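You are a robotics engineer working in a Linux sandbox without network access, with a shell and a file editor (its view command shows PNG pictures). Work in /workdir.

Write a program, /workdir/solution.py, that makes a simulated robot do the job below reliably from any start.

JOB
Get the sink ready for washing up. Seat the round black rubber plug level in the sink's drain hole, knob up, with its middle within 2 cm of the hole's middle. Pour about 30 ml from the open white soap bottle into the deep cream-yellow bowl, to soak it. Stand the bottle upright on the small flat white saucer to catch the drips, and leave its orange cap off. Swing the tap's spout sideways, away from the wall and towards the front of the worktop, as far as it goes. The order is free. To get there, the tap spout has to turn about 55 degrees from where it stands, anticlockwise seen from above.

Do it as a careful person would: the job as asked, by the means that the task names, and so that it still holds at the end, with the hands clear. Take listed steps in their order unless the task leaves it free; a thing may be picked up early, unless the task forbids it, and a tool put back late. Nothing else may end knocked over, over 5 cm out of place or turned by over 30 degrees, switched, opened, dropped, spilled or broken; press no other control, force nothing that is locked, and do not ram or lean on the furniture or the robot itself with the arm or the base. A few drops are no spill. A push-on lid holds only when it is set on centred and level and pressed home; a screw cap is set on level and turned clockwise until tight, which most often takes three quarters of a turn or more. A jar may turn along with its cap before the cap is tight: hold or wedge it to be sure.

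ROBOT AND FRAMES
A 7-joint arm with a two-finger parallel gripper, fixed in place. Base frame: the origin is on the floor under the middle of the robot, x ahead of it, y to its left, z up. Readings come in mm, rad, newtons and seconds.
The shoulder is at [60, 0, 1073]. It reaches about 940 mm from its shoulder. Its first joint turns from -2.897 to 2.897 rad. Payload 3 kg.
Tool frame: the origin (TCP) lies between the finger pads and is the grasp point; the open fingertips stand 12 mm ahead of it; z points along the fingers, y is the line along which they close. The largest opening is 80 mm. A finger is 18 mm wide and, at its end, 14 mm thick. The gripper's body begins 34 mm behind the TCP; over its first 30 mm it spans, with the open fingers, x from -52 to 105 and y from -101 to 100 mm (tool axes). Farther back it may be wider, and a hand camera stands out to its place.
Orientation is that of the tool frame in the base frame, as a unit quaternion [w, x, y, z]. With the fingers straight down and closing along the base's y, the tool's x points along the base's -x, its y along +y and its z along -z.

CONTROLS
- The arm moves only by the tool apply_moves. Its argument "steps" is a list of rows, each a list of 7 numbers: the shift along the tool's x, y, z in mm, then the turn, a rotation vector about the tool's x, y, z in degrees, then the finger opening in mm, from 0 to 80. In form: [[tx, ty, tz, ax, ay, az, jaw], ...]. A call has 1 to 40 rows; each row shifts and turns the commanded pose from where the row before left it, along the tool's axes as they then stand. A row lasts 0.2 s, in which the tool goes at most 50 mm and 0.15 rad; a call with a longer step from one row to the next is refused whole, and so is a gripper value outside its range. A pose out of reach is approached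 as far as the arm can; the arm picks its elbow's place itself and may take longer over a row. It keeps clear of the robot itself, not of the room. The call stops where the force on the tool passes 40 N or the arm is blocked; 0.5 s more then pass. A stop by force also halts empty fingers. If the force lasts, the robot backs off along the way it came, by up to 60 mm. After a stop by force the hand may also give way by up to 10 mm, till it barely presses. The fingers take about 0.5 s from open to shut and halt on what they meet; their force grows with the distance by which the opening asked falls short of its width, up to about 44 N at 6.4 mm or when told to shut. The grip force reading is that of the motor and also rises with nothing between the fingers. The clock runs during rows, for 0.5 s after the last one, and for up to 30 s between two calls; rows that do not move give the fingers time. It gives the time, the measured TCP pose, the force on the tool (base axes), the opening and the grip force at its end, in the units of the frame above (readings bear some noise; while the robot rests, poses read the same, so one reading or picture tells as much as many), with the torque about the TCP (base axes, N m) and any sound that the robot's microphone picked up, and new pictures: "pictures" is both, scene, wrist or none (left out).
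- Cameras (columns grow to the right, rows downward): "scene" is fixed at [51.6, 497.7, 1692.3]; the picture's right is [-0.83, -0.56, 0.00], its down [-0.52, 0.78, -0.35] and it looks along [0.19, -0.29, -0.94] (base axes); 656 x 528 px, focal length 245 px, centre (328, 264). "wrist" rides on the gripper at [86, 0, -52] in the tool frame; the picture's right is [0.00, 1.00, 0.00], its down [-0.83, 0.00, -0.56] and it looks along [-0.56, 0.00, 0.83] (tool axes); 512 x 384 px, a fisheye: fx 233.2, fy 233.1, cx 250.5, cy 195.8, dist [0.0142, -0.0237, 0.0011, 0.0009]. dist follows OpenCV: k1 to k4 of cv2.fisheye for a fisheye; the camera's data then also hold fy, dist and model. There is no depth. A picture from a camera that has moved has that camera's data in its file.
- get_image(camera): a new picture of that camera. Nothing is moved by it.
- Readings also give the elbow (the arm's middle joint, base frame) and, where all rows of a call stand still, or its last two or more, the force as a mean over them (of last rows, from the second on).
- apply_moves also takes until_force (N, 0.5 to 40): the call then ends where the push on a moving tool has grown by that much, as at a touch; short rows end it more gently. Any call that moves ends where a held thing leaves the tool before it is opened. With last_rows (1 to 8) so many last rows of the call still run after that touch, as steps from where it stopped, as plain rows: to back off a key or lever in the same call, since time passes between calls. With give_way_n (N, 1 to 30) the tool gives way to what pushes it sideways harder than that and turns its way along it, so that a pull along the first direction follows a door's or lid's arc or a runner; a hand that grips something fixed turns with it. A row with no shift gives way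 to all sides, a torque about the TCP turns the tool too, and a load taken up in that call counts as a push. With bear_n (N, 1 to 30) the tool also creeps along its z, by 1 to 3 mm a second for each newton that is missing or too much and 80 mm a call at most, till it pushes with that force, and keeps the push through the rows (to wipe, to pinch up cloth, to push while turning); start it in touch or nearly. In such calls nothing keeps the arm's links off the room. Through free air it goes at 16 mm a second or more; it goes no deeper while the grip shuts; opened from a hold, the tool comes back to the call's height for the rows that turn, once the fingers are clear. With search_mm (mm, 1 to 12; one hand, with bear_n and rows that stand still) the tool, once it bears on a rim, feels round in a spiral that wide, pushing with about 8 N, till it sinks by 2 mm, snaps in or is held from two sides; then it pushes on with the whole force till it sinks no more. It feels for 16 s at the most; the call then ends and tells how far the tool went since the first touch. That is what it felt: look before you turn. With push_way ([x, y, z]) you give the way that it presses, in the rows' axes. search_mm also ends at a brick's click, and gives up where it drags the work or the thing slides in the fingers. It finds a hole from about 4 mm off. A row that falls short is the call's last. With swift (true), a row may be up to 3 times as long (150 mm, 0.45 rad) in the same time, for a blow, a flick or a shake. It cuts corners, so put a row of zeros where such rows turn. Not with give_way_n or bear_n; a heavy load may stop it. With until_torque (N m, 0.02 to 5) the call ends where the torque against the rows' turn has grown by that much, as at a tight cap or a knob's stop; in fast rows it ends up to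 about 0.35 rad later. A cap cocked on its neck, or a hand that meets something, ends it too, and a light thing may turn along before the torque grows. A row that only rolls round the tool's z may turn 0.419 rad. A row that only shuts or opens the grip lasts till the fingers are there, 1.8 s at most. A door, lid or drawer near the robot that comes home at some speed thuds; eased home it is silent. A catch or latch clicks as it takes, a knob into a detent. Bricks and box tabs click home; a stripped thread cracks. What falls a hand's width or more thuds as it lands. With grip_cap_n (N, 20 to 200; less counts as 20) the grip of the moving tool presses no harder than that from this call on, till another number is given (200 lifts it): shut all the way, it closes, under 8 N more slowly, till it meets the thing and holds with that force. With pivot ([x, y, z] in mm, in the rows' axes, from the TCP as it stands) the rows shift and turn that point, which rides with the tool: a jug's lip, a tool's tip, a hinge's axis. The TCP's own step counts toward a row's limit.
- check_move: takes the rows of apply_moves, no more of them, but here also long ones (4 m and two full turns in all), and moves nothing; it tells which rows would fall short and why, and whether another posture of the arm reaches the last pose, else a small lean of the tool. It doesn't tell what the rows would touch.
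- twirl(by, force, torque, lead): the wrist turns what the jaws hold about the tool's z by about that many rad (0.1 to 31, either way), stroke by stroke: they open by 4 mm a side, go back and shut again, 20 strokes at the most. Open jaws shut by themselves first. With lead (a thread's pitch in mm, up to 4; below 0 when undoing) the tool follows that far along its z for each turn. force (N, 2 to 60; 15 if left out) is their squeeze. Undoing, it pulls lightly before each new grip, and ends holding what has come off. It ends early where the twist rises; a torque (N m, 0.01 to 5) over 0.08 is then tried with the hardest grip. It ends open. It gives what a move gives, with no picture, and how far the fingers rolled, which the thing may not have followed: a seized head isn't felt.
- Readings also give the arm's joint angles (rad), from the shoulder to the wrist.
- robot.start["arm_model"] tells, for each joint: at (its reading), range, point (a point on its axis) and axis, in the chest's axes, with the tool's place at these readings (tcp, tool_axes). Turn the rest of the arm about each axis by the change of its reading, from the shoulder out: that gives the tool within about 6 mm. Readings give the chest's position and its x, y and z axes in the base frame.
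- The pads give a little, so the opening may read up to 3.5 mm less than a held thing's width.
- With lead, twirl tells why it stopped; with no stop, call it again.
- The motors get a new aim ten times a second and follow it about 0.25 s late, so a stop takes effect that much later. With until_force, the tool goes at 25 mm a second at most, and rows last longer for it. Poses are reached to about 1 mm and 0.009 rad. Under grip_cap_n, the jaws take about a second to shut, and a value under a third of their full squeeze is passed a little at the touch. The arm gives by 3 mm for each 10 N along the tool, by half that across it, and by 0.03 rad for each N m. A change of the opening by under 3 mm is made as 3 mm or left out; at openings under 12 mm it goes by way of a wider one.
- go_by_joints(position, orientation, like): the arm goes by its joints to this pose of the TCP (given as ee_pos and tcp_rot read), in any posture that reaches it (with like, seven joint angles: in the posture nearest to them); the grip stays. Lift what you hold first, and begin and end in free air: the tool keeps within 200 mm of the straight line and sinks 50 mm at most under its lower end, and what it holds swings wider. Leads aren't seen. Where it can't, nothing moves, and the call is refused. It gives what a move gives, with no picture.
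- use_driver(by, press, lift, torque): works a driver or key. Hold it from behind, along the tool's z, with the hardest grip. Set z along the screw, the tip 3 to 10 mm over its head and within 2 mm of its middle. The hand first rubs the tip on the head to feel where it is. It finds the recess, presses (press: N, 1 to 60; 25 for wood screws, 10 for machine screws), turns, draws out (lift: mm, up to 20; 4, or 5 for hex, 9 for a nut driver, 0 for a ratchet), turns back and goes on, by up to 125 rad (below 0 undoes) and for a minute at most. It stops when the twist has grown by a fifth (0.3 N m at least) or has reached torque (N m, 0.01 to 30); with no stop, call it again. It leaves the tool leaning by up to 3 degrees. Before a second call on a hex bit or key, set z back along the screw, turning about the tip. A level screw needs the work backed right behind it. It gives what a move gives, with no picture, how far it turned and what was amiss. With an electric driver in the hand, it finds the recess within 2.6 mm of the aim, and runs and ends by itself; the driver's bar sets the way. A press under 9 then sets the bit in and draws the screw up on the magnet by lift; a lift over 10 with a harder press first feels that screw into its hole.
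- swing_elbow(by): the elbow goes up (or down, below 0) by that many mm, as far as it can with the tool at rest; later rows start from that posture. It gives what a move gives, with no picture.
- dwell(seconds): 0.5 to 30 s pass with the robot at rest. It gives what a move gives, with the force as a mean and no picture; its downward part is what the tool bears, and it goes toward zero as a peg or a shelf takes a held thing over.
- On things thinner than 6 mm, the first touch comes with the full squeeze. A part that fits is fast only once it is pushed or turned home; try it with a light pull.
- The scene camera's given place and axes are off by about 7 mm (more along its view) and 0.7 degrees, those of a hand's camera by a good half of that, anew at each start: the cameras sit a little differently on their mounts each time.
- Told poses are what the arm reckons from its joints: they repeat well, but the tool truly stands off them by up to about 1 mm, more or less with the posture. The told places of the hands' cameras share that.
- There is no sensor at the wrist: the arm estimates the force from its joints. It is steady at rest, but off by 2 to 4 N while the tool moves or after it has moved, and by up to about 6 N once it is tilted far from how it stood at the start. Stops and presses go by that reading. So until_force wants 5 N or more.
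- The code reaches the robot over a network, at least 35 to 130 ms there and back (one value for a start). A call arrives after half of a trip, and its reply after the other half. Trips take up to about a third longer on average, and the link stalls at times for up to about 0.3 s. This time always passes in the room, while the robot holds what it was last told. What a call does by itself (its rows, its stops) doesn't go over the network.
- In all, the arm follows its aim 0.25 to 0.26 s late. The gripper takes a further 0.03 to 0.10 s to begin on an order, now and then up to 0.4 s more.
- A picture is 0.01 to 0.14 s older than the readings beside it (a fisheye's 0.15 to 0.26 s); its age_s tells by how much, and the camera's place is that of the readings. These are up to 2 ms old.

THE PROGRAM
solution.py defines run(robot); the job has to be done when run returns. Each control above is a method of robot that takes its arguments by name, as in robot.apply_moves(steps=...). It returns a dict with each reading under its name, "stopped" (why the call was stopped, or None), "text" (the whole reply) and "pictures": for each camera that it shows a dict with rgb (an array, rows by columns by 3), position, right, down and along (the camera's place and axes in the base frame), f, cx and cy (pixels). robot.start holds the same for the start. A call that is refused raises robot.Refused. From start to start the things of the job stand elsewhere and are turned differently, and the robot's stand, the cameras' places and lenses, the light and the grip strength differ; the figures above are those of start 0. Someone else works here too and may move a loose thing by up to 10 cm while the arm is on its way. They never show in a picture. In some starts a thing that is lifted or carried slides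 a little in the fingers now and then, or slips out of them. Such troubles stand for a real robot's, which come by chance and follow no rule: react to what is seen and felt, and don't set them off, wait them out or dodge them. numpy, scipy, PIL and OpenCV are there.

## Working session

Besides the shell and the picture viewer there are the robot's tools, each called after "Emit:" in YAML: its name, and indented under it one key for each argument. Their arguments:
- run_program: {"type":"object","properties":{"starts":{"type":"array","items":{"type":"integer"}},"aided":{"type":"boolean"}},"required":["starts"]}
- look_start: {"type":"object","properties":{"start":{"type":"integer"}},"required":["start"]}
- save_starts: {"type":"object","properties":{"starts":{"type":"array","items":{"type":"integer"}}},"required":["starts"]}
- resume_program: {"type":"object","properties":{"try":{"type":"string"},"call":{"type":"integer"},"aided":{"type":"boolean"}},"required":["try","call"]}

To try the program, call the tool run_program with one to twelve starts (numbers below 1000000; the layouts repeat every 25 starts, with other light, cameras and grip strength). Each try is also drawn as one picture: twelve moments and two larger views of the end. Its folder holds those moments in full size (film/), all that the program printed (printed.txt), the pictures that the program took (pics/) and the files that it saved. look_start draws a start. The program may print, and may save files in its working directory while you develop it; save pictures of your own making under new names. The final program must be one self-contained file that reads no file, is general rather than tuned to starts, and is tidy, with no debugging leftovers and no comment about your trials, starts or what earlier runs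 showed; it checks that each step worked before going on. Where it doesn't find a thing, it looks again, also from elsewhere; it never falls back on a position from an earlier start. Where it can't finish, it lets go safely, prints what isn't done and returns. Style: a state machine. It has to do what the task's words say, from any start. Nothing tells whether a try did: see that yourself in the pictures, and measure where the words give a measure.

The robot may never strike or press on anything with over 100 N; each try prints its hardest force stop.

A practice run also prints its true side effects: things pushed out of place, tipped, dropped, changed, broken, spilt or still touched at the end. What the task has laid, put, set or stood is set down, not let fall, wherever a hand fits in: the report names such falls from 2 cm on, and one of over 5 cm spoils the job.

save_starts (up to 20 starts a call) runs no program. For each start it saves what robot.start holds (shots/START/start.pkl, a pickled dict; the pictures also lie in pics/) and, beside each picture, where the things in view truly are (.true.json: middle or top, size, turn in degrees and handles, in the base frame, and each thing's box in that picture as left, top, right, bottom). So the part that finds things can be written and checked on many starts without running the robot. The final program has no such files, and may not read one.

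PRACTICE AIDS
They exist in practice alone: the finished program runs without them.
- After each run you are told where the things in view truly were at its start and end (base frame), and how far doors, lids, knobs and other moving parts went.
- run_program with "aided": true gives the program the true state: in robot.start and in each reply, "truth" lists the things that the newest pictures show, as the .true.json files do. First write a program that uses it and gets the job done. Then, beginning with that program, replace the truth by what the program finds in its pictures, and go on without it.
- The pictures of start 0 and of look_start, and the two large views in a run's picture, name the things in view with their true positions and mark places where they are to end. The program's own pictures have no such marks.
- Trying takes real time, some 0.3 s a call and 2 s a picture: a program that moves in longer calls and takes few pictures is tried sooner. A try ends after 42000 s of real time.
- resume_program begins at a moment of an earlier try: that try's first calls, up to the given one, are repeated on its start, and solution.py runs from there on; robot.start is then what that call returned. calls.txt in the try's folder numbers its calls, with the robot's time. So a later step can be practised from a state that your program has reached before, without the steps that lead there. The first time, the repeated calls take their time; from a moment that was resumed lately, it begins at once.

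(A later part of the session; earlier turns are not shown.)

```bash
cd /workdir && cat src/e_arm.py src/f_job.py | head -380
```

```text
# ---------------------------------------------------------------------------------------------- the arm

class Arm:
    """Drives the robot in the sink's frame and keeps its last reading."""

    def __init__(self, robot, room):
        self.robot, self.room, self.reading = robot, room, robot.start
        self.planner = Planner(robot.start, room)
        self.jaw = 80.0

    @property
    def tool(self):
        return inv(self.room.frame) @ tool_in(self.reading)

    @property
    def joints(self):
        return np.array(self.reading['joint angles'])

    @property
    def width(self):
        return self.reading['grip_width']

    def run(self, path, **options):
        """Takes the tool through the poses of a path, one a row, and tells why it stopped, if it did."""
        steps = inv(np.concatenate([[self.tool], path[:-1]])) @ path
        rows = np.column_stack([place_of(steps), np.degrees(rotvec_of(steps)), np.full(len(path), self.jaw)])
        options = {option: value for option, value in options.items() if value}
        for first in range(0, len(rows), 40):
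            self.reading = self.robot.apply_moves(steps=rows[first:first + 40].tolist(), **options)
            if self.reading['stopped']:
                return self.reading['stopped']
        return None

    def go(self, keys, step=40, angle=7, grip=np.eye(4), **options):
        """Takes the tool, or with a grip the thing that it holds, through key poses; slowly close to things."""
        path = stack([self.tool, *interpolate(stack([self.tool @ inv(grip), *keys]), step, angle, grip)])
        close = self.room.hand_gap(path, self.width) < 12
        path = np.concatenate([interpolate(path[k:k + 2], 8, 2.5) if close[k:k + 2].any() else path[k + 1:k + 2]
                               for k in range(len(path) - 1)])
        stopped = self.run(path, **options)
        miss = inv(path[-1]) @ self.tool
        if stopped or norm(place_of(miss)) > 8 or norm(rotvec_of(miss)) > 0.06:
            raise Setback(stopped or 'the arm fell short')

    def feel(self, keys, force, step=2):
        """Creeps through key poses until the push has grown by force, and tells whether it has."""
        return bool(self.run(interpolate(stack([self.tool, *keys]), step, 7), until_force=force))

    def rest(self, seconds):
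        self.reading = self.robot.dwell(seconds=seconds)

    def grip(self, jaw):
        if jaw != self.jaw:
            self.jaw = float(jaw)
            self.run(stack([self.tool] * 2))

    def look(self, camera='wrist', after=0.5):
        self.rest(after)
        return self.view(self.robot.get_image(camera=camera)['pictures'][camera])

    def view(self, picture):
        """The view that a picture gives with the arm where it is now."""
        if picture.get('model') == 'fisheye':
            balls = sight_balls(self.width)
            centres, radii = transform(self.tool, balls[:, :3]), balls[:, 3]
        else:
            centres, radii = self.planner.balls(self.joints[None], self.width)
            centres, radii = centres[0], radii + 12
        return View(picture, self.room, tool_in(self.reading), (centres, radii))

    def travel(self, posture):
        """Takes the empty hand into the open, across by the joints, and in again to a posture."""
        self.withdraw()
        way, outside_posture = self.planner.way_out(posture, self.jaw)
        for least_spread in (0.0, 0.15, 0.3, 0.3):
            try:
                for q in self.planner.detour(self.joints, outside_posture, self.jaw, least_spread):
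                    self.swing(q)
            except self.robot.Refused:
                continue
            if way.any():
                self.go(retreat(self.planner.tool(posture[None])[0], *way)[1::-1], 25)
            return
        raise Setback('no free way for the arm')

    def swing(self, q):
        goal = self.room.frame @ self.planner.tool(q[None])[0]
        orientation = np.roll(Rotation.from_matrix(goal[:3, :3]).as_quat(), 1)
        self.reading = self.robot.go_by_joints(position=place_of(goal).tolist(), orientation=orientation.tolist(),
                                               like=q.tolist())
        if self.reading['stopped']:
            raise Setback(self.reading['stopped'])

    def reach(self, goals):
        """Takes the empty hand to the handiest of some poses, best first, and tells whether one was in reach."""
        q, which = self.planner.postures(goals, 25)
        if not len(q):
            return False
        cost = risk(self.planner.gaps(q, self.jaw), 16) + self.planner.effort(q - self.joints) + 0.2 * which
        if not np.isfinite(cost).any():
            return False
        self.travel(q[cost.argmin()])
        return True

    def withdraw(self, warily=False):
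        """Takes the hand out into the open, if it isn't there; warily if it may be round something."""
        way = self.planner.way_out(self.joints, self.jaw, warily)[0]
        if way.any():
            self.go(retreat(self.tool, *way)[1:], 25, until_force=15 if warily else None)


def tool_in(reading):
    """The tool's pose in the base frame."""
    return pose(Rotation.from_quat(np.roll(reading['tcp_rot'], -1)).as_matrix(), reading['ee_pos'])


# ---------------------------------------------------------------------------------------------- the job

SOAP = 30.0
GOALS = {'soap': 'pouring the soap into the bowl', 'bottle': 'standing the bottle on the saucer',
         'plug': 'seating the plug', 'spout': 'swinging the spout to the front'}
NEEDS = {'soap': {'bottle', 'bowl'}, 'bottle': {'bottle', 'saucer'}, 'plug': {'plug'}, 'spout': set()}
TRIES = 10

# The likeness from which a thing counts as found, and points that span what it hides.
FOUND = {'bottle': 0.36, 'bowl': 0.5, 'saucer': 0.5, 'cap': 0.45, 'plug': 0.52, 'spout': 0.42}
HULLS = {'bottle': np.vstack([circle(17, MOUTH_HEIGHT), circle(19, 171), circle(30, 125), circle(30)]),
         'bowl': np.vstack([circle(68, 57), circle(35)]), 'plug': np.vstack([circle(33), circle(33, 6)])}
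ROUND_FITTINGS = [circle(41, BASIN_FLOOR), TAP + np.vstack([circle(28, PLATE), circle(28, 975)])]

# How far a thing may sit from its grip: ahead, aside and up, and turned between the pads.
STANDING = [(-7, 7), (-5, 5), (-7, 7), (0, 0)]
CARRIED = {'bottle': [(0, 0), (-4.5, 4.5), (-27, 3), (-24, 18)], 'plug': [(-6, 6), (-3, 1), (-6, 3), (0, 0)]}


class Job:
    """The state machine. Each state returns the next one, or raises a Setback, which leads to recover."""

    def __init__(self, robot):
        self.robot = robot
        self.room = Room(robot.start['pictures']['scene']['position'])
        self.arm = Arm(robot, self.room)
        self.planner, self.things = self.arm.planner, self.room.things
        self.first_views = [self.arm.view(picture) for picture in robot.start['pictures'].values()]
        self.sink_known = self.surveyed = self.black_chrome = False
        self.poured = self.seated = self.swung = False
        self.goal = self.name = None  # The goal at hand and the thing to take for it.
        self.plan = self.purpose = None  # How to take it, and the state that follows.
        self.order, self.tries = list(GOALS), dict.fromkeys([None, *GOALS], 0)
        self.moves_aside = {'bottle': 0, 'plug': 0}
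        self.basin_views = []  # Close views for the next survey.
        self.plug_taken = self.at_drain = False  # Whether the plug was ever in the hand, and last seen at the drain.
        self.upset, self.plug_heading = False, None  # Whether the plug lies on its knob, and along which line it leans.
        self.grip = self.first_grip = self.first_width = None  # How the held thing sits, and how it sat at first.

    def run(self):
        state = self.find_sink
        while state and self.tries[None] < TRIES:
            try:
                state = state()
            except (Setback, self.robot.Refused) as setback:
                print(f'{state.__name__}: {setback}')
                self.tries[None] += self.goal is None
                state = self.recover
        self.let_go()
        print('\n'.join('Not done: ' + GOALS[goal] for goal in self.undone()) or 'All done.')

    def undone(self):
        stood = NEEDS['bottle'] <= set(self.things) and norm((self.things['bottle'] - self.things['saucer'])[:2]) < 14
        done = {'soap': self.poured, 'bottle': stood, 'plug': self.seated, 'spout': self.swung}
        return [goal for goal in self.order if not done[goal]]

    def postpone(self, goal):
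        """Puts a goal last, since the others may clear the way for it."""
        self.order.sort(key=lambda other: other == goal)

    def again(self, state, reason):
        """Goes back to a state, as long as the goal has tries left."""
        if self.tries[self.goal] >= TRIES:
            raise Setback(reason)
        print(f'Once more: {reason}.')
        self.tries[self.goal] += 1
        return state

    # ------------------------------------------------------------------------------------------ states

    def find_sink(self):
        """Finds the sink roughly, and rolls the hand for other views until it does."""
        self.room.frame = np.eye(4)
        self.room.mounts = {camera: np.eye(4) for camera in self.room.mounts}
        roll = -np.sign(self.arm.joints[6]) * 0.9 * np.eye(7)[6]
        for _ in range(4):
            frame, fit = sink_guess(self.first_views)
            if fit > 0.4:
                self.room.frame = frame
                settle_sink(self.room, self.first_views, (16, 8, 4))
                return self.survey
            self.arm.go(self.planner.tool((self.arm.joints + roll)[None]))
            self.first_views += [self.arm.look(), self.arm.look('scene')]
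        print("The sink isn't to be seen.")
        return None

    def survey(self):
        """Looks over the sink from above and places everything; from elsewhere too while something is missing."""
        self.goal, views, missing = None, [], ['spout', *GROUNDS]
        self.arm.grip(80)
        for swerve in np.roll((0, 35, -35), max(self.tries.values()) // 3):  # Setbacks call for other views.
            views += [self.arm.look() for poses in lookouts(swerve) if self.arm.reach(poses)]
            views.append(self.arm.look('scene'))
            if not self.sink_known:
                self.first_views += views
                if settle_sink(self.room, self.first_views, (12, 6, 3, 2, 2)) < 0.6:
                    raise Setback("the sink's edges don't fit the pictures")
                self.sink_known, self.black_chrome = True, chrome_is_black(views)
            missing = [name for name in missing if not self.find(name, views)]
            if set(missing) <= {'cap'}:
                break
        for name in missing:
            self.things.pop(name, None)
        self.surveyed, self.basin_views = True, []
        return self.choose

    def choose(self):
        """Picks the next goal. The job ends when a fresh survey leaves none that can be reached."""
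        if self.plug_in_basin():
            self.postpone('plug')
        for self.goal in self.undone():
            if self.tries[self.goal] < TRIES and NEEDS[self.goal] <= set(self.things):
                self.tries[self.goal] += 1
                self.surveyed = False
                self.name = 'bottle' if self.goal == 'soap' else self.goal
                return self.swing_spout if self.goal == 'spout' else self.plan_grasp
        return None if self.surveyed else self.survey

    def plan_grasp(self):
        """Plans the grasp for the goal, or one that first moves the thing to where it is easier to take."""
        best = np.inf
        for penalty, hold, tasks, purpose in self.options():
            for more, headings in self.grasp_headings():
                plan = best > penalty + more + 16 and self.planner.pick(self.arm.joints, hold, tasks, headings)
                if plan and plan.cost + penalty + more < best:
                    best, self.plan, self.purpose = plan.cost + penalty + more, plan, purpose
        if best == np.inf:
            self.postpone(self.goal)
            raise Setback(f'no grasp of the {self.name} is in reach')
        return self.close_in

    def close_in(self):
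        """Brings the open hand round the thing in stages, and starts over if the thing has been moved."""
        name, hold, planned, trail = self.name, self.plan.hold, self.things[self.name], []
        self.arm.grip(hold.opening)
        self.arm.travel(self.plan.hover)
        for stage in range(1, APPROACH_KEYS):
            trail.append(self.arm.tool)
            seen = self.plug_astray() or self.refind(name, [self.arm.look()])
            if not seen or norm(self.things[name] - planned) > 12:
                self.arm.go(trail[::-1], 25)
                if not self.refind(name, [self.arm.look(), self.arm.look('scene')], 130):
                    raise Setback(f'the {name} is no longer where it was')
                return self.again(self.plan_grasp, f'the {name} has been moved')
            grasp = upright(self.things[name], self.plan.heading) @ self.plan.grip
            self.arm.go([approach(hold, grasp)[stage]], 20, until_force=15 if stage == APPROACH_KEYS - 1 else None)
        return self.grasp

    def grasp(self):
        """Shuts the fingers, checks what they hold and lifts it off."""
        name, hold, grip = self.name, self.plan.hold, self.plan.grip
        if name == 'bottle' and held_grip(name, self.arm.look(), grip, STANDING)[1] < 0.25:
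            raise Setback("the bottle isn't between the fingers")
        if name == 'plug':
            self.plug_taken, self.at_drain, self.plug_heading = True, False, None
        self.arm.grip(0)
        self.arm.rest(0.5)
        least = 18 if name == 'plug' and self.upset else hold.width - 4.5  # An upset plug may turn flat to the pads.
        if not least < self.arm.width < hold.width + 4.5:
            raise Setback(f'the fingers have shut to {self.arm.width:.0f} mm, which is not on the {name}')
        if hold is BY_BODY:
            grip = held_grip(name, self.arm.look(), grip, STANDING)[0]
        self.grip, self.first_grip, self.first_width = grip, grip, self.arm.width
        self.arm.go([shift(z=14) @ self.arm.tool], 7)
        self.check_grip()
        return self.purpose

    def move_clear(self):
        """Puts the held thing down on a free spot of the drainer, and turns an upset plug over on the way."""
        self.moves_aside[self.name] += 1
        self.put_aside()
        views = self.release()
        return self.choose if not self.plug_astray() and self.refind(self.name, views) else self.survey

    def pour(self):
        """Tilts the bottle over the bowl until the soap is at its neck, then tips it out in small doses."""
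        routes = pour_routes(self.things['bowl'])
        number = self.start_route(routes, release=False)
        pouring = Pouring(self, POUR_HEADINGS[number], POUR_SIDES[number])
        try:
            self.poured = pouring.prime() and pouring.dose()
        finally:
            pouring.right()
        if self.poured:
            self.goal = 'bottle'
            return self.stand_bottle if 'saucer' in self.things else self.move_clear
        if not self.refind('bowl', pouring.views + [self.arm.look('scene')], 130):
            raise Setback('the bowl is no longer where it was')
        return self.again(self.pour, 'the bowl has been moved')

    def stand_bottle(self):
        """Sets the bottle down in the middle of the saucer."""
        routes, doubting = self.goal_routes(), self.tries['bottle'] < TRIES / 2
        above, over = routes[self.start_route(routes)]
        if doubting and self.saucer_gone():
            return self.again(self.follow_saucer, 'the saucer has been moved')
        height = self.lower(over) - self.things['saucer'][2]
        if doubting and abs(height - SAUCER_FLOOR) > 5:
            self.carry([above])
            return self.again(self.follow_saucer, "the saucer isn't under the bottle")
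        self.things['bottle'] = self.things['saucer'] + SAUCER_FLOOR * Z
        views = self.release()
        if not self.refind('bottle', views):
            raise Setback("the bottle isn't standing where it was put")
        self.hide_things(views, ['bottle'])
        if not self.refind('saucer', views, 130) or 'bottle' in self.undone():
            raise Setback("the bottle isn't in the middle of the saucer")
        return self.choose

    def follow_saucer(self):
        """Takes the bottle aside to see where the saucer is now."""
        here = self.arm.tool @ inv(self.grip)
        self.start_route(stack([here @ shift(*combinations([-80, 0], [-220, 220]), 30)] * 2), release=False)
        if not self.refind('saucer', [self.check_grip(), self.past_load(self.arm.look('scene'))], 130):
            raise Setback('the saucer is no longer where it was')
        return self.stand_bottle

    def seat_plug(self):
        """Takes the plug down to the drain, which it sights on the way, and seats it."""
        routes, views = self.goal_routes(), []
        route = routes[self.start_route(routes)]
        for key in route[-4:-1]:
            self.carry([key])
            views.append(self.check_grip())
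        drain, fit = search_near('black drain' if self.black_chrome else 'drain', views, BASIN_FLOOR * Z, 8, 1)
        drain = drain[:2] if fit > 0.35 else (0, 0)  # Where the chrome mirrors the hand, the sink's edges place it.
        if abs(self.lower(shift(*drain) @ route[-1]) - PLUG_SEAT) > 6:
            raise Setback("the plug doesn't come down on the drain")
        self.things['plug'] = vectors(*drain, PLUG_SEAT)
        if not self.sight_plug(self.release(), 0.45):
            raise Setback("the plug isn't seen in the drain")
        if not self.seated:
            print('The plug has tipped in the drain.')
        return self.choose

    def inspect_drain(self):
        """Looks into the drain from close by, for a plug that was lost on its way."""
        grasps = upright(PLUG_SEAT * Z, HEADINGS[::2]) @ BY_KNOB.grips[:, None]
        self.arm.grip(80)
        if self.arm.reach(grasps.reshape(-1, 4, 4) @ shift(z=-WITHDRAWAL)):
            self.basin_views = [self.arm.look()]
            self.sight_plug(self.basin_views, 0.6)
        return self.survey

    def swing_spout(self):
        """Takes the spout between loose fingers and leads it round until it meets its stop."""
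        if self.room.spout is None:
            raise Setback("the spout isn't to be seen")
        routes, grips = spout_routes(self.room.spout)
        q, which = self.planner.postures(routes[:, 0], 20)
        cost = self.planner.follow(q, interpolate(routes[which], 30, 15), 70, 'spout', lenient=False)[0]
        cost += self.planner.effort(q - self.arm.joints) + 4 * np.abs(grips[which, 2, 1])
        if not np.isfinite(cost).any():
            raise Setback('the spout is out of reach')
        grip = grips[which[cost.argmin()]]
        self.arm.grip(70)
        self.arm.travel(q[cost.argmin()])
        self.arm.go([upright(TAP, self.room.spout) @ grip], 20, until_force=15)
        self.arm.grip(0)
        self.arm.rest(0.5)
        if not 16 < self.arm.width < 28:
            raise Setback(f'the fingers have shut to {self.arm.width:.0f} mm, which is not on the spout')
        self.arm.grip(self.arm.width + 7)
        for force in (12, 22, 32):
```

```bash
cd /workdir && cat src/e_arm.py src/f_job.py | tail -n +381
```

```text
            arc = upright(TAP, np.linspace(self.room.spout, SPOUT_FRONT + 12, 20)[1:])
            stopped = self.arm.feel(arc @ grip, force, 4)
            self.room.spout = heading_of(self.arm.tool @ inv(grip)) % 360
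            self.swung = stopped and self.room.spout > SPOUT_FRONT - 1.5
            if self.swung:
                break
        self.room.spout = min(self.room.spout, SPOUT_FRONT)
        self.arm.grip(70)
        self.arm.go([self.arm.tool @ shift(z=-80)], 20)
        if not self.swung:
            raise Setback("the spout hasn't come to its stop")
        return self.choose

    def recover(self):
        """Gets the hand empty and clear after a setback, and has everything looked for anew."""
        self.goal, plug_lost = None, self.goal == 'plug' and self.plug_taken
        if not self.sink_known:
            return self.find_sink
        self.arm.rest(1.0)
        if self.holding() and not self.over_free_ground():
            with suppress(Setback):
                self.put_aside()
        self.let_go()
        with suppress(Setback):
            self.arm.withdraw(warily=True)
        return self.inspect_drain if plug_lost else self.survey

    # ------------------------------------------------------------------------------------------ looking

    def find(self, name, views):
        """Places the spout or a loose thing anew by some views, and tells whether they show it."""
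        if name == 'spout':
            heading, fit = spout_heading(views)
            if fit > FOUND[name]:
                self.room.spout, self.swung = heading, self.swung and heading > SPOUT_FRONT - 5
            return fit > FOUND[name]
        if name == 'plug':
            return self.find_plug(views + self.basin_views)
        place, fit = seek(name, views)
        if name == 'bottle' and 'saucer' in self.things:
            floor = self.things['saucer'] + SAUCER_FLOOR * Z
            on_saucer, its_fit = search_near(name, views, floor, 36)
            if its_fit > fit or norm(place - floor) < 40:
                place, fit = on_saucer, its_fit
        if fit > FOUND[name]:
            self.things[name] = place
        return fit > FOUND[name]

    def find_plug(self, views):
        """Seeks the plug, upright or upset. Once seen at the drain, it has to show clearly to count as elsewhere."""
        self.hide_things(views, ['bottle', 'bowl'])
        for view in views:
            for fitting in ROUND_FITTINGS if self.black_chrome else []:
                view.hide(fitting)
        best, off_drain = (0.75, 60) if self.at_drain else (0, 0)
        for upset, heading in [(False, None), (True, None), *((True, heading) for heading in HEADINGS[::2])]:
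            attitude = upset_attitude(heading) if upset else np.eye(4)
            place, fit = seek('plug', views, best_likeness if self.black_chrome else likeness, attitude)
            if fit > best and norm(place[:2]) > off_drain and darkness(upright(place) @ attitude, views) > 0.3:
                best, self.things['plug'], self.upset, self.plug_heading = fit, place, upset, heading
                self.at_drain = self.seated = False
            if self.seated or (best > 0.75 and not self.plug_taken):
                break
        return best > FOUND['plug']

    def sight_plug(self, views, least_fit):
        """Places the plug, under its knob, by close views of the drain, and tells whether they show it there."""
        plug, fit = plug_at_drain(views)
        place, level = place_of(plug @ shift(z=KNOB_HEIGHT)) - KNOB_HEIGHT * Z, tilt_of(plug) < 5
        self.at_drain = fit > least_fit and darkness(plug, views) > 0.5
        self.seated = self.at_drain and level and norm(place[:2]) < 10
        if self.at_drain:
            self.things['plug'], self.upset = place, False
            self.plug_heading = None if level else heading_of(plug) + 180
        return self.at_drain

    def refind(self, name, views, reach=24):
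        """Corrects a thing's place by some views, and tells whether they show it within reach of the last one."""
        place, fit = search_near(name, views, self.things[name], reach)
        found = fit > (0.2 if norm(place - self.things[name]) < 7 else min(FOUND[name], 0.45))
        if found:
            self.things[name] = place
        return found

    def hide_things(self, views, names):
        for view in views:
            for name in set(names) & set(self.things):
                view.hide(self.things[name] + HULLS[name])

    def past_load(self, view):
        """The view without the part that the held thing hides."""
        view.hide(transform(self.arm.tool @ inv(self.grip), HULLS[self.name]))
        return view

    def saucer_gone(self):
        """Whether the scene camera has the saucer's place in view and doesn't see it there."""
        view, place = self.past_load(self.arm.look('scene')), self.things['saucer']
        if view.agreement(edges_of('saucer', upright(place), view))[1] < 0.4:
            return False
        seen, fit = search_near('saucer', [view], place, 24)
        return fit < 0.35 or norm(seen - place) > 16

    # ------------------------------------------------------------------------------------------ handling

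    def holding(self):
        return self.grip is not None and self.arm.width > 10

    def check_grip(self, after=0.5):
        """Corrects the grip by a look at the held thing, and returns the view past it."""
        view, hold = self.arm.look(after=after), self.plan.hold
        _, y, z = place_of(self.arm.tool)
        if self.arm.width < self.first_width - 4:
            raise Setback(f'the {self.name} has slipped')
        if hold is BY_BODY or (hold is BY_KNOB and y > -100 and z > 860):  # Lower down, the steel mirrors the plug.
            grip, fit = held_grip(self.name, view, self.first_grip, CARRIED[self.name])
            if fit > (0.3 if hold is BY_BODY else 0.42):
                self.grip = grip
        if self.tries[self.goal] < TRIES / 2 and self.has_slid():
            raise Setback(f'the {self.name} has slid down in the fingers')
        return self.past_load(view)

    def has_slid(self):
        """Whether the bottle hangs too low to pour well, or the plug by the tip of its knob, where it tilts."""
        if self.goal == 'plug':
            return self.purpose == self.seat_plug and self.arm.width < self.first_width - 1.2
        return self.goal == 'soap' and self.grip[2, 3] > self.first_grip[2, 3] + 8

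    def plug_in_basin(self):
        return 'plug' in self.things and self.things['plug'][2] < PLATE - 50

    def plug_astray(self):
        """Whether the thing at hand is a plug that lies upset or in the basin, where only a survey can place it."""
        return self.name == 'plug' and (self.upset or self.plug_in_basin())

    def grasp_headings(self):
        """The headings to take the thing from, in sets with a penalty. A plug that leans is best taken squarely."""
        any_way = np.arange(-180, 180, 7.5)
        if self.name != 'plug' or self.plug_heading is None:
            return [(0, any_way)]
        return [(skew, self.plug_heading + np.array([-skew, 0, skew])) for skew in (6, 18, 30)] + [(100, any_way)]

    def options(self):
        """The ways to go about the goal, best first: a penalty, a hold, what has to follow and the state for it."""
        if self.plug_astray():
            holds = [(0, BY_RIM), (50, BY_RIM_BACKHAND)] if self.upset else [(0, BY_KNOB), (0, BY_KNOB_ASLANT)]
            return [(penalty, hold, [(self.clear_routes(hold), True)], self.move_clear) for penalty, hold in holds]
        to_goal = [(self.goal_routes(), True)] if self.name == 'plug' or 'saucer' in self.things else []
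        if self.goal == 'soap':
            to_bowl = [(pour_routes(self.things['bowl']), False)]
            options = [(0, BY_BODY, to_bowl + to_goal, self.pour), (60, BY_BODY, to_bowl, self.pour)]
        elif self.goal == 'bottle':
            options = [(0, BY_BODY, to_goal, self.stand_bottle), (5, BY_NECK, to_goal, self.stand_bottle)]
        else:
            options = [(0, BY_KNOB, to_goal, self.seat_plug)]
        moves, hold = self.moves_aside[self.name], BY_NECK if self.name == 'bottle' else BY_KNOB_ASLANT
        if moves < 3:
            options.append((10 + 90 * moves, hold, [(self.clear_routes(hold), True)], self.move_clear))
        return sorted(options, key=lambda option: option[0])

    def goal_routes(self):
        """The routes of the thing at hand to where it is to end."""
        if self.name == 'bottle':
            return put_routes(self.things['saucer'] + SAUCER_FLOOR * Z, CARRY_HEIGHTS[:1])
        return drain_routes()

    def clear_routes(self, hold):
        routes = free_routes(self.room, hold.name)
        return routes @ TURN_OVER if hold is BY_RIM else routes

    def carry(self, keys):
        self.arm.go(keys, 30, 6, self.grip)

    def start_route(self, routes, release=True):
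        """Carries the held thing to the start of the best route, and returns that route's number."""
        cost = self.planner.carry(self.arm.joints[None], self.grip[None], self.plan.hold, routes, release)[0][0]
        if not np.isfinite(cost).any():
            raise Setback(f'no free way for the {self.name}')
        for key in lead_in(self.arm.tool @ inv(self.grip), routes[cost.argmin(), 0])[1:]:
            if not np.allclose(key, self.arm.tool @ inv(self.grip), atol=0.02 + 4 * np.eye(4)[3]):
                self.carry([key])
                self.check_grip()
        return cost.argmin()

    def lower(self, over):
        """Lowers the held thing by way of a pose until it is borne, and returns the height of its foot."""
        self.arm.go([over], 20, 6, self.grip)
        self.check_grip()
        self.carry([over])
        if not self.arm.feel([shift(z=-SET_DOWN - 18) @ self.arm.tool], 7):
            raise Setback(f'nothing bears the {self.name}')
        return (self.arm.tool @ inv(self.grip))[2, 3]

    def put_aside(self):
        routes = self.clear_routes(self.plan.hold)
        over = routes[self.start_route(routes), -1]
        self.lower(over)
        self.things[self.name] = vectors(*place_of(over)[:2], PLATE)

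    def release(self):
        """Opens the hand, draws it back and returns the views on the way."""
        self.arm.grip(self.plan.hold.opening)
        self.grip, views = None, []
        for _ in range(2):
            self.arm.go([self.arm.tool @ shift(z=-WITHDRAWAL / 2)], 20)
            views.append(self.arm.look())
        return views

    def over_free_ground(self):
        """Whether the held thing can be set down straight below: on the counter, or the plug in the basin."""
        x, y, z = place_of(self.arm.tool @ inv(self.grip))
        beside = self.room.distance(vectors(x, y, PLATE + 8), self.name, np.inf) > OUTLINES[self.name][0][0] + 3
        return z < PLATE - 20 or (beside and x > FRONT + 45 and y < -215)

    def let_go(self):
        """Sets down what the hand still holds, and opens it."""
        if self.holding():
            self.arm.feel([shift(z=-230) @ self.arm.tool], 7, 4)
        self.arm.grip(max(self.arm.jaw, 44 if self.name == 'plug' and self.arm.width < 40 else 80))
        self.grip = None


class Pouring:
    """Works the held bottle over the bowl, with the lip over the bowl's middle at every tilt."""

    def __init__(self, job, heading, side):
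        self.job, self.arm, self.heading, self.side = job, job.arm, heading, side
        self.bowl, self.grip = job.things['bowl'], job.grip
        self.tilt, self.soap, self.views = 0.0, 0.0, []

    def pose(self, tilt):
        return pouring_pose(self.bowl, self.heading, self.side, tilt)

    def tip(self, tilt):
        keys = self.pose(np.linspace(self.tilt, tilt, 2 + int(abs(tilt - self.tilt) / 8))[1:])
        self.tilt = tilt
        self.arm.go(keys, 25, 4, self.grip)

    def watch(self, after):
        """Looks into the bowl and notes the soap in it. Returns the view, or None if the bowl isn't under the lip."""
        view = self.job.check_grip(after)
        near = upright(search_near('bowl', [view], self.bowl, 12, 1.5)[0])
        bowl = refine('bowl', [view], lambda values: near @ shift(*values), [4, 4, 6])
        fit, seen = view.agreement(edges_of('bowl', bowl, view), 1.5)
        if seen > 0.1 and fit < 0.45 * seen:
            return None
        self.soap = soap_in_bowl(view, place_of(bowl) if seen > 0.1 else self.bowl)
        return view

    def prime(self):
        """Tilts until the soap runs into the neck. Tells whether the bowl has stayed in its place."""
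        dry = None
        for tilt in [50, *np.arange(62, 71, 4), *np.arange(72, 100, 1.5)]:
            self.tip(tilt)
            view = self.watch(0.8)
            if not view:
                return False
            self.grip = self.job.grip
            warmth = neck_warmth(view, self.arm.tool @ inv(self.grip), self.side)
            if dry is None:
                dry, before = warmth, self.soap
            elif warmth < dry - 0.25 or self.soap > before + 3:
                return True
        raise Setback('no soap comes')

    def dose(self):
        """Dips the bottle briefly, a little deeper while little comes, until the bowl holds enough.

        The thick soap may heap up for some dips before the pool widens, so the yield of those dips is reckoned.
        """
        depth, deepest, heaped = self.tilt, max(self.tilt + 14, 98), 0.0
        while self.soap < SOAP - 2.5 and self.soap + heaped < SOAP:
            if depth > deepest:
                raise Setback('too little soap comes')
            before, self.tilt = self.soap, depth - 3
            rows, portion = (5, 3.5) if before < SOAP / 2 else (3, 2.3)
            stopped = self.arm.run(self.pose(np.array([depth] * rows + [self.tilt])) @ self.grip)
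            if stopped:
                raise Setback(stopped)
            if not self.watch(1.0):
                return False
            unchanged = self.soap < before + 2
            heaped = heaped + portion if unchanged and self.soap > 4 else 0.0
            depth += 0.3 * unchanged if self.soap else 0.8
            if tilt_of(self.grip @ inv(self.job.grip)) > 3:  # The bottle has turned between the pads.
                self.grip, depth, heaped = self.job.grip, depth - 2.5, heaped - 4 * portion
        print(f'Poured about {self.soap + max(heaped, 0):.0f} ml.')
        return True

    def right(self):
        """Stands the bottle up again, with pauses for the lip to drain, and keeps the views of the bowl on the way."""
        for tilt in (self.tilt - 7, 62, 45):
            if 0 < tilt < self.tilt:
                self.tip(tilt)
                self.views.append(self.job.past_load(self.arm.look(after=1.5)))
        self.tip(0)


def run(robot):
    Job(robot).run()
```

```bash
cd /workdir && cat src/c_plan.py; cat /tmp/v.py; cat tools/raw.py
```

```text
# ---------------------------------------------------------------------------------------------- planning

class Room:
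    """What stands where, and how far points are from it. The spout and the bottle may be anywhere until seen."""

    def __init__(self, mast):
        self.frame = np.eye(4)
        self.things = {}
        self.spout = None
        self.mast = pose(np.eye(3), mast)
        self.mounts = {'wrist': np.eye(4), 'scene': np.eye(4)}

    def distance(self, points, without=None, slack=0.0):
        """Distances to the nearest obstacle; slack is added to those from the worktop and the basin."""
        height = points[..., 2]
        inside = 60 - outside(np.abs(points[..., :2] - (5, 0)) - (85, 90))
        basin = np.minimum(outside(np.stack([inside, height - PLATE], -1)), height - BASIN_FLOOR)
        worktop = outside(np.stack([FRONT - points[..., 0], height - PLATE], -1))
        rods = LEVER + [(TAP + 900 * Z, TAP + 975 * Z, 24), (TAP + 975 * Z, TAP + 1095 * Z, 16),
                        (*transform(inv(self.frame), POST), 35)]
        if without != 'spout':
            headings = np.linspace(SPOUT_BACK, SPOUT_FRONT, 5) if self.spout is None else [self.spout]
            rods += [(*transform(upright(TAP, heading), np.array([a, b])), radius + 4)
                     for heading in headings for a, b, radius in SPOUT]
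        boxes = CUPBOARDS + ([] if 'bottle' in self.things else [((FRONT, -1000, 0), (WALL, -180, 1100))])
        distances = [np.maximum(worktop, basin) + slack, WALL - points[..., 0], drum_distance(points, *KETTLE),
                     norm(points - place_of(inv(self.frame) @ self.mast), axis=-1) - 40]
        distances += [outside(np.maximum(low - points, points - high)) for low, high in boxes]
        distances += [rod_distance(points, *rod) for rod in rods]
        distances += [drum_distance(points, place, *drum) for name, place in self.things.items()
                      for drum in OUTLINES[name] if name != without]
        return np.min(distances, 0)

    def hand_gap(self, tools, jaw, without=None, slack=0.0):
        """The room that the hand alone has."""
        balls = hand_balls(jaw)
        return (self.distance(transform(tools, balls[:, :3]), without, slack) - balls[:, 3]).min(-1)


def hand_balls(jaw):
    """Balls (x, y, z, radius) that fill the hand, its camera and its fingers."""
    palm = [(0, y, z, r) for y in np.linspace(-82, 82, 7) for z, r in ((-53, 20), (-76, 24))]
    flange = [(0, 0, -118, 44), (0, -42, -126, 34), (-14, -68, -120, 24), (14, -68, -120, 24), (0, 75, -106, 14)]
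    flange += [(0, 0, z, 48) for z in (-150, -185, -220, -255)]
    box = [(-37, y, z, 17) for y in (-12, 12) for z in (-61, -82)]
    camera = [(91, 0, -69, 21), (62, 0, -84, 12), (42, 0, -95, 12)]
    fingers = [(0, side * (jaw / 2 + out), z, r) for side in (-1, 1)
               for out, z, r in ((7, 2, 9), (8, -12, 10), (14, -28, 13))]
    return np.array(palm + flange + box + camera + fingers, float)


LOAD_BALLS = {'bottle': np.array([(0, 0, 32, 24), (0, 0, 65, 24), (0, 0, 100, 24), (0, 0, 135, 20), (0, 0, 172, 11.0)]),
              'plug': np.array([(20 * np.cos(a), 20 * np.sin(a), 12, 8) for a in np.arange(6) * np.pi / 3])}
FINGER_BALLS = len(hand_balls(0)) - 6
LEAST_GAP = 2.0
Grasp = namedtuple('Grasp', 'hold heading grip hover cost')


class Planner:
    """Rates many moves at once by how well they keep off the room and off the joints' ends."""

    EFFORT = np.array([2, 2, 2, 1.5, 0.8, 0.8, 0.5]) * 0.15

    def __init__(self, start, room):
        self.room = room
        self.random = np.random.default_rng(0)
        model = start['arm_model']
        self.chest = pose(np.transpose(start['chest axes']), start['chest position'])
        self.rest, (self.low, self.high) = np.array(model['at']), np.transpose(model['range'])
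        self.points, self.axes = np.array(model['point']), np.array(model['axis'])
        self.axes /= norm(self.axes, axis=1, keepdims=True)
        self.rest_tool = pose(Rotation.from_matrix(np.transpose(model['tool_axes'])).as_matrix(), model['tcp'])
        p, a = self.points, self.axes
        balls = [(2, p[1] + t * (p[2] - p[1]), 62) for t in (0.4, 0.7, 1)]
        balls += [(3, p[3] + t * a[3], 60) for t in (-55, 0, 55)]
        balls += [(4, p[4] - back * a[4] + aside * a[5], r) for back, aside, r in (
            (330, 0, 60), (280, 0, 60), (225, 0, 60), (180, 50, 45), (130, 82, 35), (90, 88, 35), (50, 92, 35),
            (0, 82, 50), (0, 35, 52), (0, -5, 52))]
        self.ball_links, self.ball_places, self.ball_radii = (np.array(column) for column in zip(*balls))

    def links(self, q):
        link, links = inv(self.room.frame) @ self.chest, []
        for point, axis, angle in zip(self.points, self.axes, (q - self.rest).T):
            rotation = rotation_by(angle[:, None] * axis)
            link = link @ pose(rotation, point - rotation @ point)
            links.append(link)
        return stack(links)

    def tool(self, q):
        return self.links(q)[:, 6] @ self.rest_tool

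    def solve(self, goals, q, rounds):
        """The postures next to q that reach the goals, and which of them do."""
        for left in range(rounds, -1, -1):
            links = self.links(q)
            tool = links[:, 6] @ self.rest_tool
            miss = np.hstack([(place_of(goals) - place_of(tool)) / 300,
                              rotvec_of(goals[..., :3, :3] @ tool[:, :3, :3].swapaxes(1, 2))])
            size = norm(miss, axis=1)
            if not left:
                return q, size < 0.01
            axes = np.einsum('njab,jb->nja', links[..., :3, :3], self.axes)
            points = np.einsum('njab,jb->nja', links[..., :3, :3], self.points) + place_of(links)
            slopes = np.concatenate([np.cross(axes, place_of(tool)[:, None] - points) / 300, axes], 2)
            miss *= np.minimum(1, 0.5 / (size + 1e-9))[:, None]
            change = slopes @ np.linalg.solve(slopes.swapaxes(1, 2) @ slopes + 2e-3 * np.eye(6), miss[..., None])
            q = np.clip(q + change[..., 0], self.low, self.high)

    def postures(self, goals, count):
        """Up to count postures for each goal, with the numbers of their goals."""
        which = np.repeat(np.arange(len(goals)), count)
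        middle, span = (self.low + self.high) / 2, (self.high - self.low) / 2
        seeds = middle + span * self.random.uniform(-1, 1, (len(which), 7)) * (0.5, 0.4, 0.4, 0.5, 0.8, 0.7, 0.9)
        q, reached = self.solve(goals[which], seeds, 30)
        return q[reached], which[reached]

    def balls(self, q, jaw):
        links = self.links(q)
        arm, hand = links[:, self.ball_links], hand_balls(jaw)
        arm = np.einsum('nbij,bj->nbi', arm[..., :3, :3], self.ball_places) + place_of(arm)
        centres = np.hstack([arm, transform(links[:, 6] @ self.rest_tool, hand[:, :3])])
        return centres, np.r_[self.ball_radii, hand[:, 3]]

    def gaps(self, q, jaw, name=None, load=None):
        """The room left to each ball and joint. The thing named is no obstacle, and is carried at the poses load."""
        centres, radii = self.balls(q, jaw)
        if load is not None:
            centres = np.hstack([centres, transform(load, LOAD_BALLS[name][:, :3])])
            radii = np.r_[radii, LOAD_BALLS[name][:, 3]]
        slack = 25.0 * (np.arange(len(radii)) >= len(self.ball_radii) + FINGER_BALLS) if name else 0.0
        return np.hstack([self.room.distance(centres, name, slack) - radii,
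                          100 * (np.minimum(q - self.low, self.high - q) - 0.04)])

    def follow(self, q, paths, jaw, name=None, grips=None, lenient=True):
        """The cost of taking the tool along paths, and the postures at their ends.

        If lenient, a ball or joint that is short of room at the start may stay so, but not get shorter of it.
        """
        q, effort = q.copy(), np.zeros(len(q))
        least = self.gaps(q, jaw, name, None if grips is None else self.tool(q) @ inv(grips))
        lacking = np.maximum(2 * LEAST_GAP - least, 0) * lenient
        least += lacking
        for goals in paths.swapaxes(0, 1):
            on = least.min(1) > LEAST_GAP
            if not on.any():
                break
            new, reached = self.solve(goals[on], q[on], 3)
            gaps = self.gaps(new, jaw, name, None if grips is None else goals[on] @ inv(grips[on]))
            least[on] = np.minimum(least[on], (gaps + lacking[on]) * reached[:, None])
            lacking[on] = np.clip(2 * LEAST_GAP - gaps, 0, lacking[on])
            effort[on] += self.effort(new - q[on])
            q[on] = new
        return risk(least) + effort, q

    def way_out(self, q, jaw, backwards=False):
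        """The retreat that leads from a posture into the open, going well back if asked; and the posture there."""
        ways = back, rise, out = np.array(combinations([0, 55, WITHDRAWAL], [0, 60, 120, 200, 280], [0, 100]))
        routes = retreat(self.tool(q[None])[0], *ways)
        cost, ends = self.follow(np.tile(q, (len(back), 1)), interpolate(routes, 25, 18), jaw)
        cost += 0.5 * np.maximum(50 - self.gaps(ends, jaw)[:, :-7].min(1), 0)
        cost += 0.06 * np.maximum(OPEN_HEIGHT - routes[:, -1, 2, 3], 0)
        cost += 0.006 * (back + rise + out) - 0.06 * backwards * back
        return ways[:, cost.argmin()], ends[cost.argmin()]

    def detour(self, q, goal, jaw, least_spread):
        """Postures that lead from q to goal, by a short way through one posture in between that keeps well clear."""
        ends = np.array([q, goal])
        end_centres, end_gaps = self.balls(ends, jaw)[0], self.gaps(ends, jaw)[:, :-7]

        def clear(postures, clearance):
            centres, radii = self.balls(postures, jaw)
            near_ends = np.minimum(0.8 * end_gaps, end_gaps - 3) + 0.1 * norm(centres[:, None] - end_centres, axis=-1)
            return (self.room.distance(centres) - radii > np.minimum(near_ends.min(1), clearance)).all(1)

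        spread = np.linspace(least_spread, 0.7, 600)[:, None] * self.random.normal(size=(600, 7))
        vias = np.clip(ends.mean(0) + spread, self.low + 0.1, self.high - 0.1)
        vias = vias[np.argsort(self.effort(vias - q) + self.effort(goal - vias))]
        for clearance in (60, 40, 25):
            for via in vias[clear(vias, clearance)]:
                if all(clear(self.stages([q, via, goal], step), clearance).all() for step in (0.05, 0.006)):
                    return self.stages(ends if np.allclose(via, ends.mean(0)) else [q, via, goal], 0.2)
        raise Setback('no free way for the arm')

    def effort(self, change):
        return norm(change * self.EFFORT, axis=-1)

    def stages(self, corners, effort):
        """Postures along straight lines between corners, no more than an effort apart."""
        return np.vstack([np.linspace(a, b, int(self.effort(b - a) / effort) + 2)[1:]
                          for a, b in zip(corners, corners[1:])])

    def carry(self, q, grips, hold, routes, release):
        """Costs [posture, route] of taking a held thing along routes, and the postures at their first keys."""
        shape = len(q), len(routes)
        q, grips = np.repeat(q, shape[1], 0), np.repeat(grips, shape[1], 0)
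        routes = np.tile(routes, (shape[0], 1, 1, 1))
        there = interpolate(lead_in(self.tool(q) @ inv(grips), routes[:, 0]), 35, 15, grips)
        cost, first = self.follow(q, there, hold.width, hold.name, grips)
        on = np.isfinite(cost)
        if on.any():
            along = interpolate(routes[on], 35, 18, grips[on])
            more, q = self.follow(first[on], along, hold.width, hold.name, grips[on])
            if release:
                away = interpolate(retreat(along[:, -1], WITHDRAWAL, 0, 0)[:, :2], 40, 18)
                more += self.follow(q, away, hold.opening, hold.name, lenient=False)[0]
            cost[on] += more
        cost += 0.06 * np.maximum(routes[:, 0, 2, 3] - PLATE - 20, 0)  # What is carried low can't fall far.
        return cost.reshape(shape), first.reshape(shape + (7,))

    def pick(self, now, hold, tasks, headings):
        """The best grasp by which a thing is taken up so that the tasks (routes, release) can follow, if any."""
        heading, which = combinations(headings, np.arange(len(hold.grips)))
        grips = hold.grips[which]
        grasps = upright(self.room.things[hold.name], heading) @ grips
        free = np.flatnonzero(self.room.hand_gap(grasps, hold.opening, hold.name, 25) > LEAST_GAP)
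        if not len(free):
            return None
        q, which = self.postures(grasps[free], 1500 // (len(free) + 30))
        which = free[which]
        if len(q):
            backwards = interpolate(approach(hold, grasps[which])[:, [-1, 1, 0]], 25, 18)
            cost, hover = self.follow(q, backwards, hold.opening, hold.name, lenient=False)
            cost += 0.5 * self.effort(hover - now)
            source = cheapest(cost, which, 1, 36)
            q, cost = q[source], cost[source]
        for routes, release in tasks:
            if not len(q):
                break
            more, first = self.carry(q, grips[which[source]], hold, routes, release)
            more = (cost[:, None] + more).ravel()
            best = cheapest(more, np.repeat(source, len(routes)), 2, 16)
            q, cost, source = first.reshape(-1, 7)[best], more[best], source[best // len(routes)]
        if not len(q):
            return None
        return Grasp(hold, heading[which[source[0]]], grips[which[source[0]]], hover[source[0]], cost[0])


def risk(gaps, reach=8):
    each = np.exp(-np.maximum(gaps, 0) / reach)
    return np.where(gaps.min(1) > LEAST_GAP, 20 * each.max(1) + 4 * each.sum(1), np.inf)


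def cheapest(costs, groups, each, count):
    """The numbers of the lowest finite costs, with only so many from each group."""
    chosen, taken = [], {}
    for index in np.argsort(costs)[:np.isfinite(costs).sum()]:
        taken[groups[index]] = taken.get(groups[index], 0) + 1
        if taken[groups[index]] <= each:
            chosen.append(index)
    return np.array(chosen[:count], int)


# ---------------------------------------------------------------------------------------------- grips and routes

HEADINGS = np.arange(-180.0, 180.0, 15.0)
APPROACH_KEYS = 5
WITHDRAWAL = 110.0
OPEN_HEIGHT = 1170.0  # Above all that stands by the sink.
SET_DOWN = 12.0  # The last stretch down is felt.
CARRY_HEIGHTS = (978.0, 1030.0)


def grips_at(height, tilts, rolls):
    return shift(z=height) @ lean(*combinations(tilts, rolls))


# The ways to hold a thing: its name, the fingers' opening before and on it, and the grips to choose from.
Hold = namedtuple('Hold', 'name opening width grips')
BY_BODY = Hold('bottle', 80, 58, grips_at(110, [70], [180]))
BY_NECK = Hold('bottle', 70, 34, grips_at(177, [10, 25, 40, 55], [180]))
BY_KNOB = Hold('plug', 44, 19, grips_at(KNOB_HEIGHT, [0, 10, 20], [0, 180]))
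BY_KNOB_ASLANT = Hold('plug', 44, 19, grips_at(KNOB_HEIGHT + 1, [25, 35, 45, 55], [0, 180]))
BY_RIM = Hold('plug', 80, 63, grips_at(UPSET_HEIGHT, [-55, -45, -30, -20, -10, 0], [0, 180]) @ shift(z=-3))
BY_RIM_BACKHAND = Hold('plug', 80, 63, grips_at(UPSET_HEIGHT, [0, 15, 30, 45], [0, 180]) @ shift(z=-3))
TURN_OVER = shift(z=UPSET_HEIGHT + 6) @ turn(Y, -75) @ shift(z=-UPSET_HEIGHT)  # Lifts the knob of an upset plug.


def approach(hold, grasps):
    """Key poses of the tool from a hover to the grasp."""
    far = grasps @ shift(z=-125)
    return stack([shift(z=90 if hold.name == 'bottle' else 30) @ far, far, grasps @ shift(z=-85),
                  grasps @ shift(z=-55), grasps])


def retreat(tool, back, rise, out):
    """Key poses of a tool that goes back along its fingers, and then up and away from the wall."""
    behind = tool @ shift(z=-back)
    return stack([tool, behind, shift(x=-out, z=rise) @ behind])


def lead_in(start, goal):
    """Key poses of a held thing that rises to the goal's height before it goes across."""
    rise = np.maximum(place_of(goal)[..., 2] - place_of(start)[..., 2], 0)
    return stack([start, shift(z=rise) @ start, goal])


def put_routes(place, heights):
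    heading, height = combinations(HEADINGS, heights)
    return stack([upright(vectors(place[0], place[1], height), heading), upright(place + SET_DOWN * Z, heading)])


def drain_routes():
    heading, x, height = combinations(HEADINGS, [-110, -65], [PLATE + 16, 975])
    return stack([upright(vectors(x, -240, height), heading), upright(vectors(x, -20, PLATE + 16), heading),
                  upright(vectors(x / 2, 0, 850), heading), upright((0, 0, PLUG_SEAT + 45), heading),
                  upright((0, 0, PLUG_SEAT + SET_DOWN), heading)])


def free_routes(room, name):
    """Routes to near spots on the drainer where the thing is easy to take."""
    spots = vectors(*combinations(np.arange(-130, 61, 24), np.arange(-540, -225, 24), [PLATE]))
    beside = room.distance(spots + 8 * Z, name, np.inf) - OUTLINES[name][0][0]
    hold = BY_BODY if name == 'bottle' else BY_KNOB
    grasps = upright(spots[:, None, None], HEADINGS[::2, None]) @ hold.grips
    worth = np.minimum(room.hand_gap(grasps, hold.opening, name, np.inf).max((1, 2)), 35) + np.minimum(beside, 30)
    worth -= 0.1 * norm(spots - room.things[name], axis=1)
    cells = [tuple(cell) for cell in spots // 72]
    best = cheapest(np.where(beside > 12, -worth, np.inf), cells, 1, 4)
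    return np.concatenate([put_routes(spots[k], (PLATE + 13,) + CARRY_HEIGHTS) for k in best])


def pouring_pose(bowl, heading, side, tilt, foot=CARRY_HEIGHTS[0]):
    """The bottle's pose with its lip over the bowl, tilted towards a side of the hand's heading."""
    slope = np.radians(tilt)
    height = np.maximum(foot + MOUTH_HEIGHT * np.cos(slope) + 16 * np.sin(slope), bowl[2] + 105)
    lip = upright(vectors(bowl[0], bowl[1], height), heading + side) @ shift(x=12)
    return lip @ turn(Y, tilt) @ shift(-MOUTH_RADIUS, 0, -MOUTH_HEIGHT) @ turn(Z, -side)


POUR_HEADINGS, POUR_SIDES, POUR_FEET = combinations(HEADINGS, [-45.0, 45.0], CARRY_HEIGHTS)


def pour_routes(bowl):
    return stack([pouring_pose(bowl, POUR_HEADINGS, POUR_SIDES, 0, POUR_FEET)]
                 + [pouring_pose(bowl, POUR_HEADINGS, POUR_SIDES, tilt) for tilt in range(0, 97, 16)])


def spout_routes(heading):
    """Routes of the tool that comes down astride the spout, swings it to the front and leaves; and their grips."""
    aside, tilt, roll = combinations([0, -30, 30], [0, 15, 30], [0, 180])
    grips = shift(x=150, z=1110) @ turn(X, aside) @ turn(Z, 180) @ lean(tilt, roll)
    arc = upright(TAP, np.linspace(heading, SPOUT_FRONT + 2, 7)) @ grips[:, None]
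    return np.concatenate([arc[:, :1] @ shift(z=-80), arc, arc[:, -1:] @ shift(z=-80)], 1), grips


def lookouts(swerve):
    """For each of three views over the basin, the worktop and the drainer: tool poses that give it, best first."""
    more, slant, aside = combinations([0, 60, 120], [0, 12], [0, -25, 25])
    return [upright(vectors(-170 - more / 2, -150 - more, 1230), swerve + aside) @ lean(slant),
            upright(vectors(-170 - more / 2, -650 + more, 1200), aside - swerve) @ lean(slant),
            upright(vectors(-30 - more, -400, 1230), 90 + 4 * swerve + aside) @ lean(25 + slant, 180)]
exec(open('/workdir/tools/raw.py').read())
R=Raw('039_start130',(82,750),-135); t=R.place((84,624,749)); print(t)
ns=[281,286,291,295,297,302,306,310,312,317,321,325,327]; V=[R.view(n) for n in ns]
o=[(search('plug',[V[0],V[1],V[5],V[9]],t-(20,20,0),t+(20,20,0),2.,likeness,upset_attitude(h)),h) for h in HEADINGS[::2]]
(p,f),h=max(o,key=lambda x:x[0][1]); P=upright(p)@upset_attitude(h); print(p,f,h,likeness('plug',P,V),likeness('plug',P,V[:5]))
print([(n,*np.round(v.agreement(edges_of('plug',P,v)),2).tolist()) for n,v in zip(ns,V)])
a=np.linspace(0,2*np.pi,80); ims=[]
for n in (281,286,291,295,297,310):
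    v=R.view(n); E=[(l,vectors(5+85*np.sign(np.cos(a))+r*np.cos(a),90*np.sign(np.sin(a))+r*np.sin(a),PLATE-4)) for l,r in (('warm',60),('red',75))]
    ims.append(draw(v,E+edges_of('plug',P,v),scale=1 if n==281 else 3,mask=False,crop=480))
save(ims,3)
"""loader for runs of the final build (no meta.pkl): Raw(run, sink_xy, sink_turn)"""
exec(open('/workdir/tools/data.py').read())
import json
class Raw:
    def __init__(s,run,xy,yaw,cal=True):
        s.room=Room((0,0,0)); s.true=upright([*xy,0],yaw+180); s.room.frame=s.true; s.pics=[]
        for f in sorted(glob.glob(f'/workdir/runs/{run}/pics/*.png')):
            p=json.load(open(f[:-3]+'json')); p.update(file=f,n=int(f.split('/')[-1][:3]),cam=f[-9:-4]); s.pics.append(p)
        s.by={p['n']:p for p in s.pics}
        if cal:
            k=[i for i,p in enumerate(s.pics) if p['cam']=='scene'][1]
            settle_sink(s.room,[s.view(p) for p in s.pics[:k+1]],(8,4,2,2))
    def view(s,p,width=80):
        p=s.by[p] if isinstance(p,int) else p
        if 'rgb' not in p: p['rgb']=cv2.imread(p['file'])[...,::-1].copy()
        tool=np.eye(4); balls=(np.array([[0,0,-9000.]]),np.ones(1))
        if p['cam']=='wrist':
            cam=pose(np.transpose([p['right'],p['down'],p['along']]),p['position'])
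            tool=cam@inv(pose(np.transpose([[0,1,0],[-.829,0,-.559],[-.559,0,.829]]),[86,0,-52]))
            b=sight_balls(width); balls=(transform(inv(s.room.frame)@tool,b[:,:3]),b[:,3])
        v=View(p,s.room,tool,balls); v.p=p; return v
    def place(s,xyz): return transform(inv(s.room.frame),np.array([xyz],float))[0]
    def list(s): return ' '.join('%d%s'%(p['n'],'S' if p['cam']=='scene' else '(%d,%d,%d)'%tuple(s.place(p['position'])/10)) for p in s.pics)
def sheet(R,ns,cols=4,scale=.6,crop=None):
    ims=[]
    for n in ns:
        im=cv2.resize(cv2.imread(R.by[n]['file']),(512,384)); im=cv2.resize(im,None,fx=scale,fy=scale,interpolation=cv2.INTER_AREA); cv2.putText(im,str(n),(3,16),0,.55,(0,255,0),2); ims.append(im)
    return ims
def save(ims,cols):
    while len(ims)%cols: ims.append(ims[0]*0)
    cv2.imwrite('/workdir/view/a.png',np.vstack([np.hstack(ims[i:i+cols]) for i in range(0,len(ims),cols)]))
SINK25={100:(223,608,-135),101:(223,608,-135),102:(223,679,-135),103:(638,122,-180),104:(223,537,-135),105:(82,750,-135),106:(588,372,-180),107:(608,-436,135),108:(435,537,-135),109:(638,72,180),110:(153,679,-135),111:(365,608,-135)}
PLUG25={100:(419,446),101:(335,324),102:(432,532),103:(559,-175),104:(477,312),105:(242,533),106:(606,42),107:(318,-496),108:(660,424),109:(495,-288),110:(284,414),111:(429,313)}
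def raw25(s): return Raw(f'025_start{s}',SINK25[s][:2],SINK25[s][2])
def surveys(R):
    G=[];cur=[]
    for p in R.pics[2:]:
        if p['cam']=='scene':
            if len(cur)>=2: G.append(cur[-3:]+[p])
            cur=[]
        elif R.place(p['position'])[2]>1215 and (not cur or norm(np.subtract(cur[-1]['position'],p['position']))>200): cur.append(p)
        else: cur=[]
    return G
```

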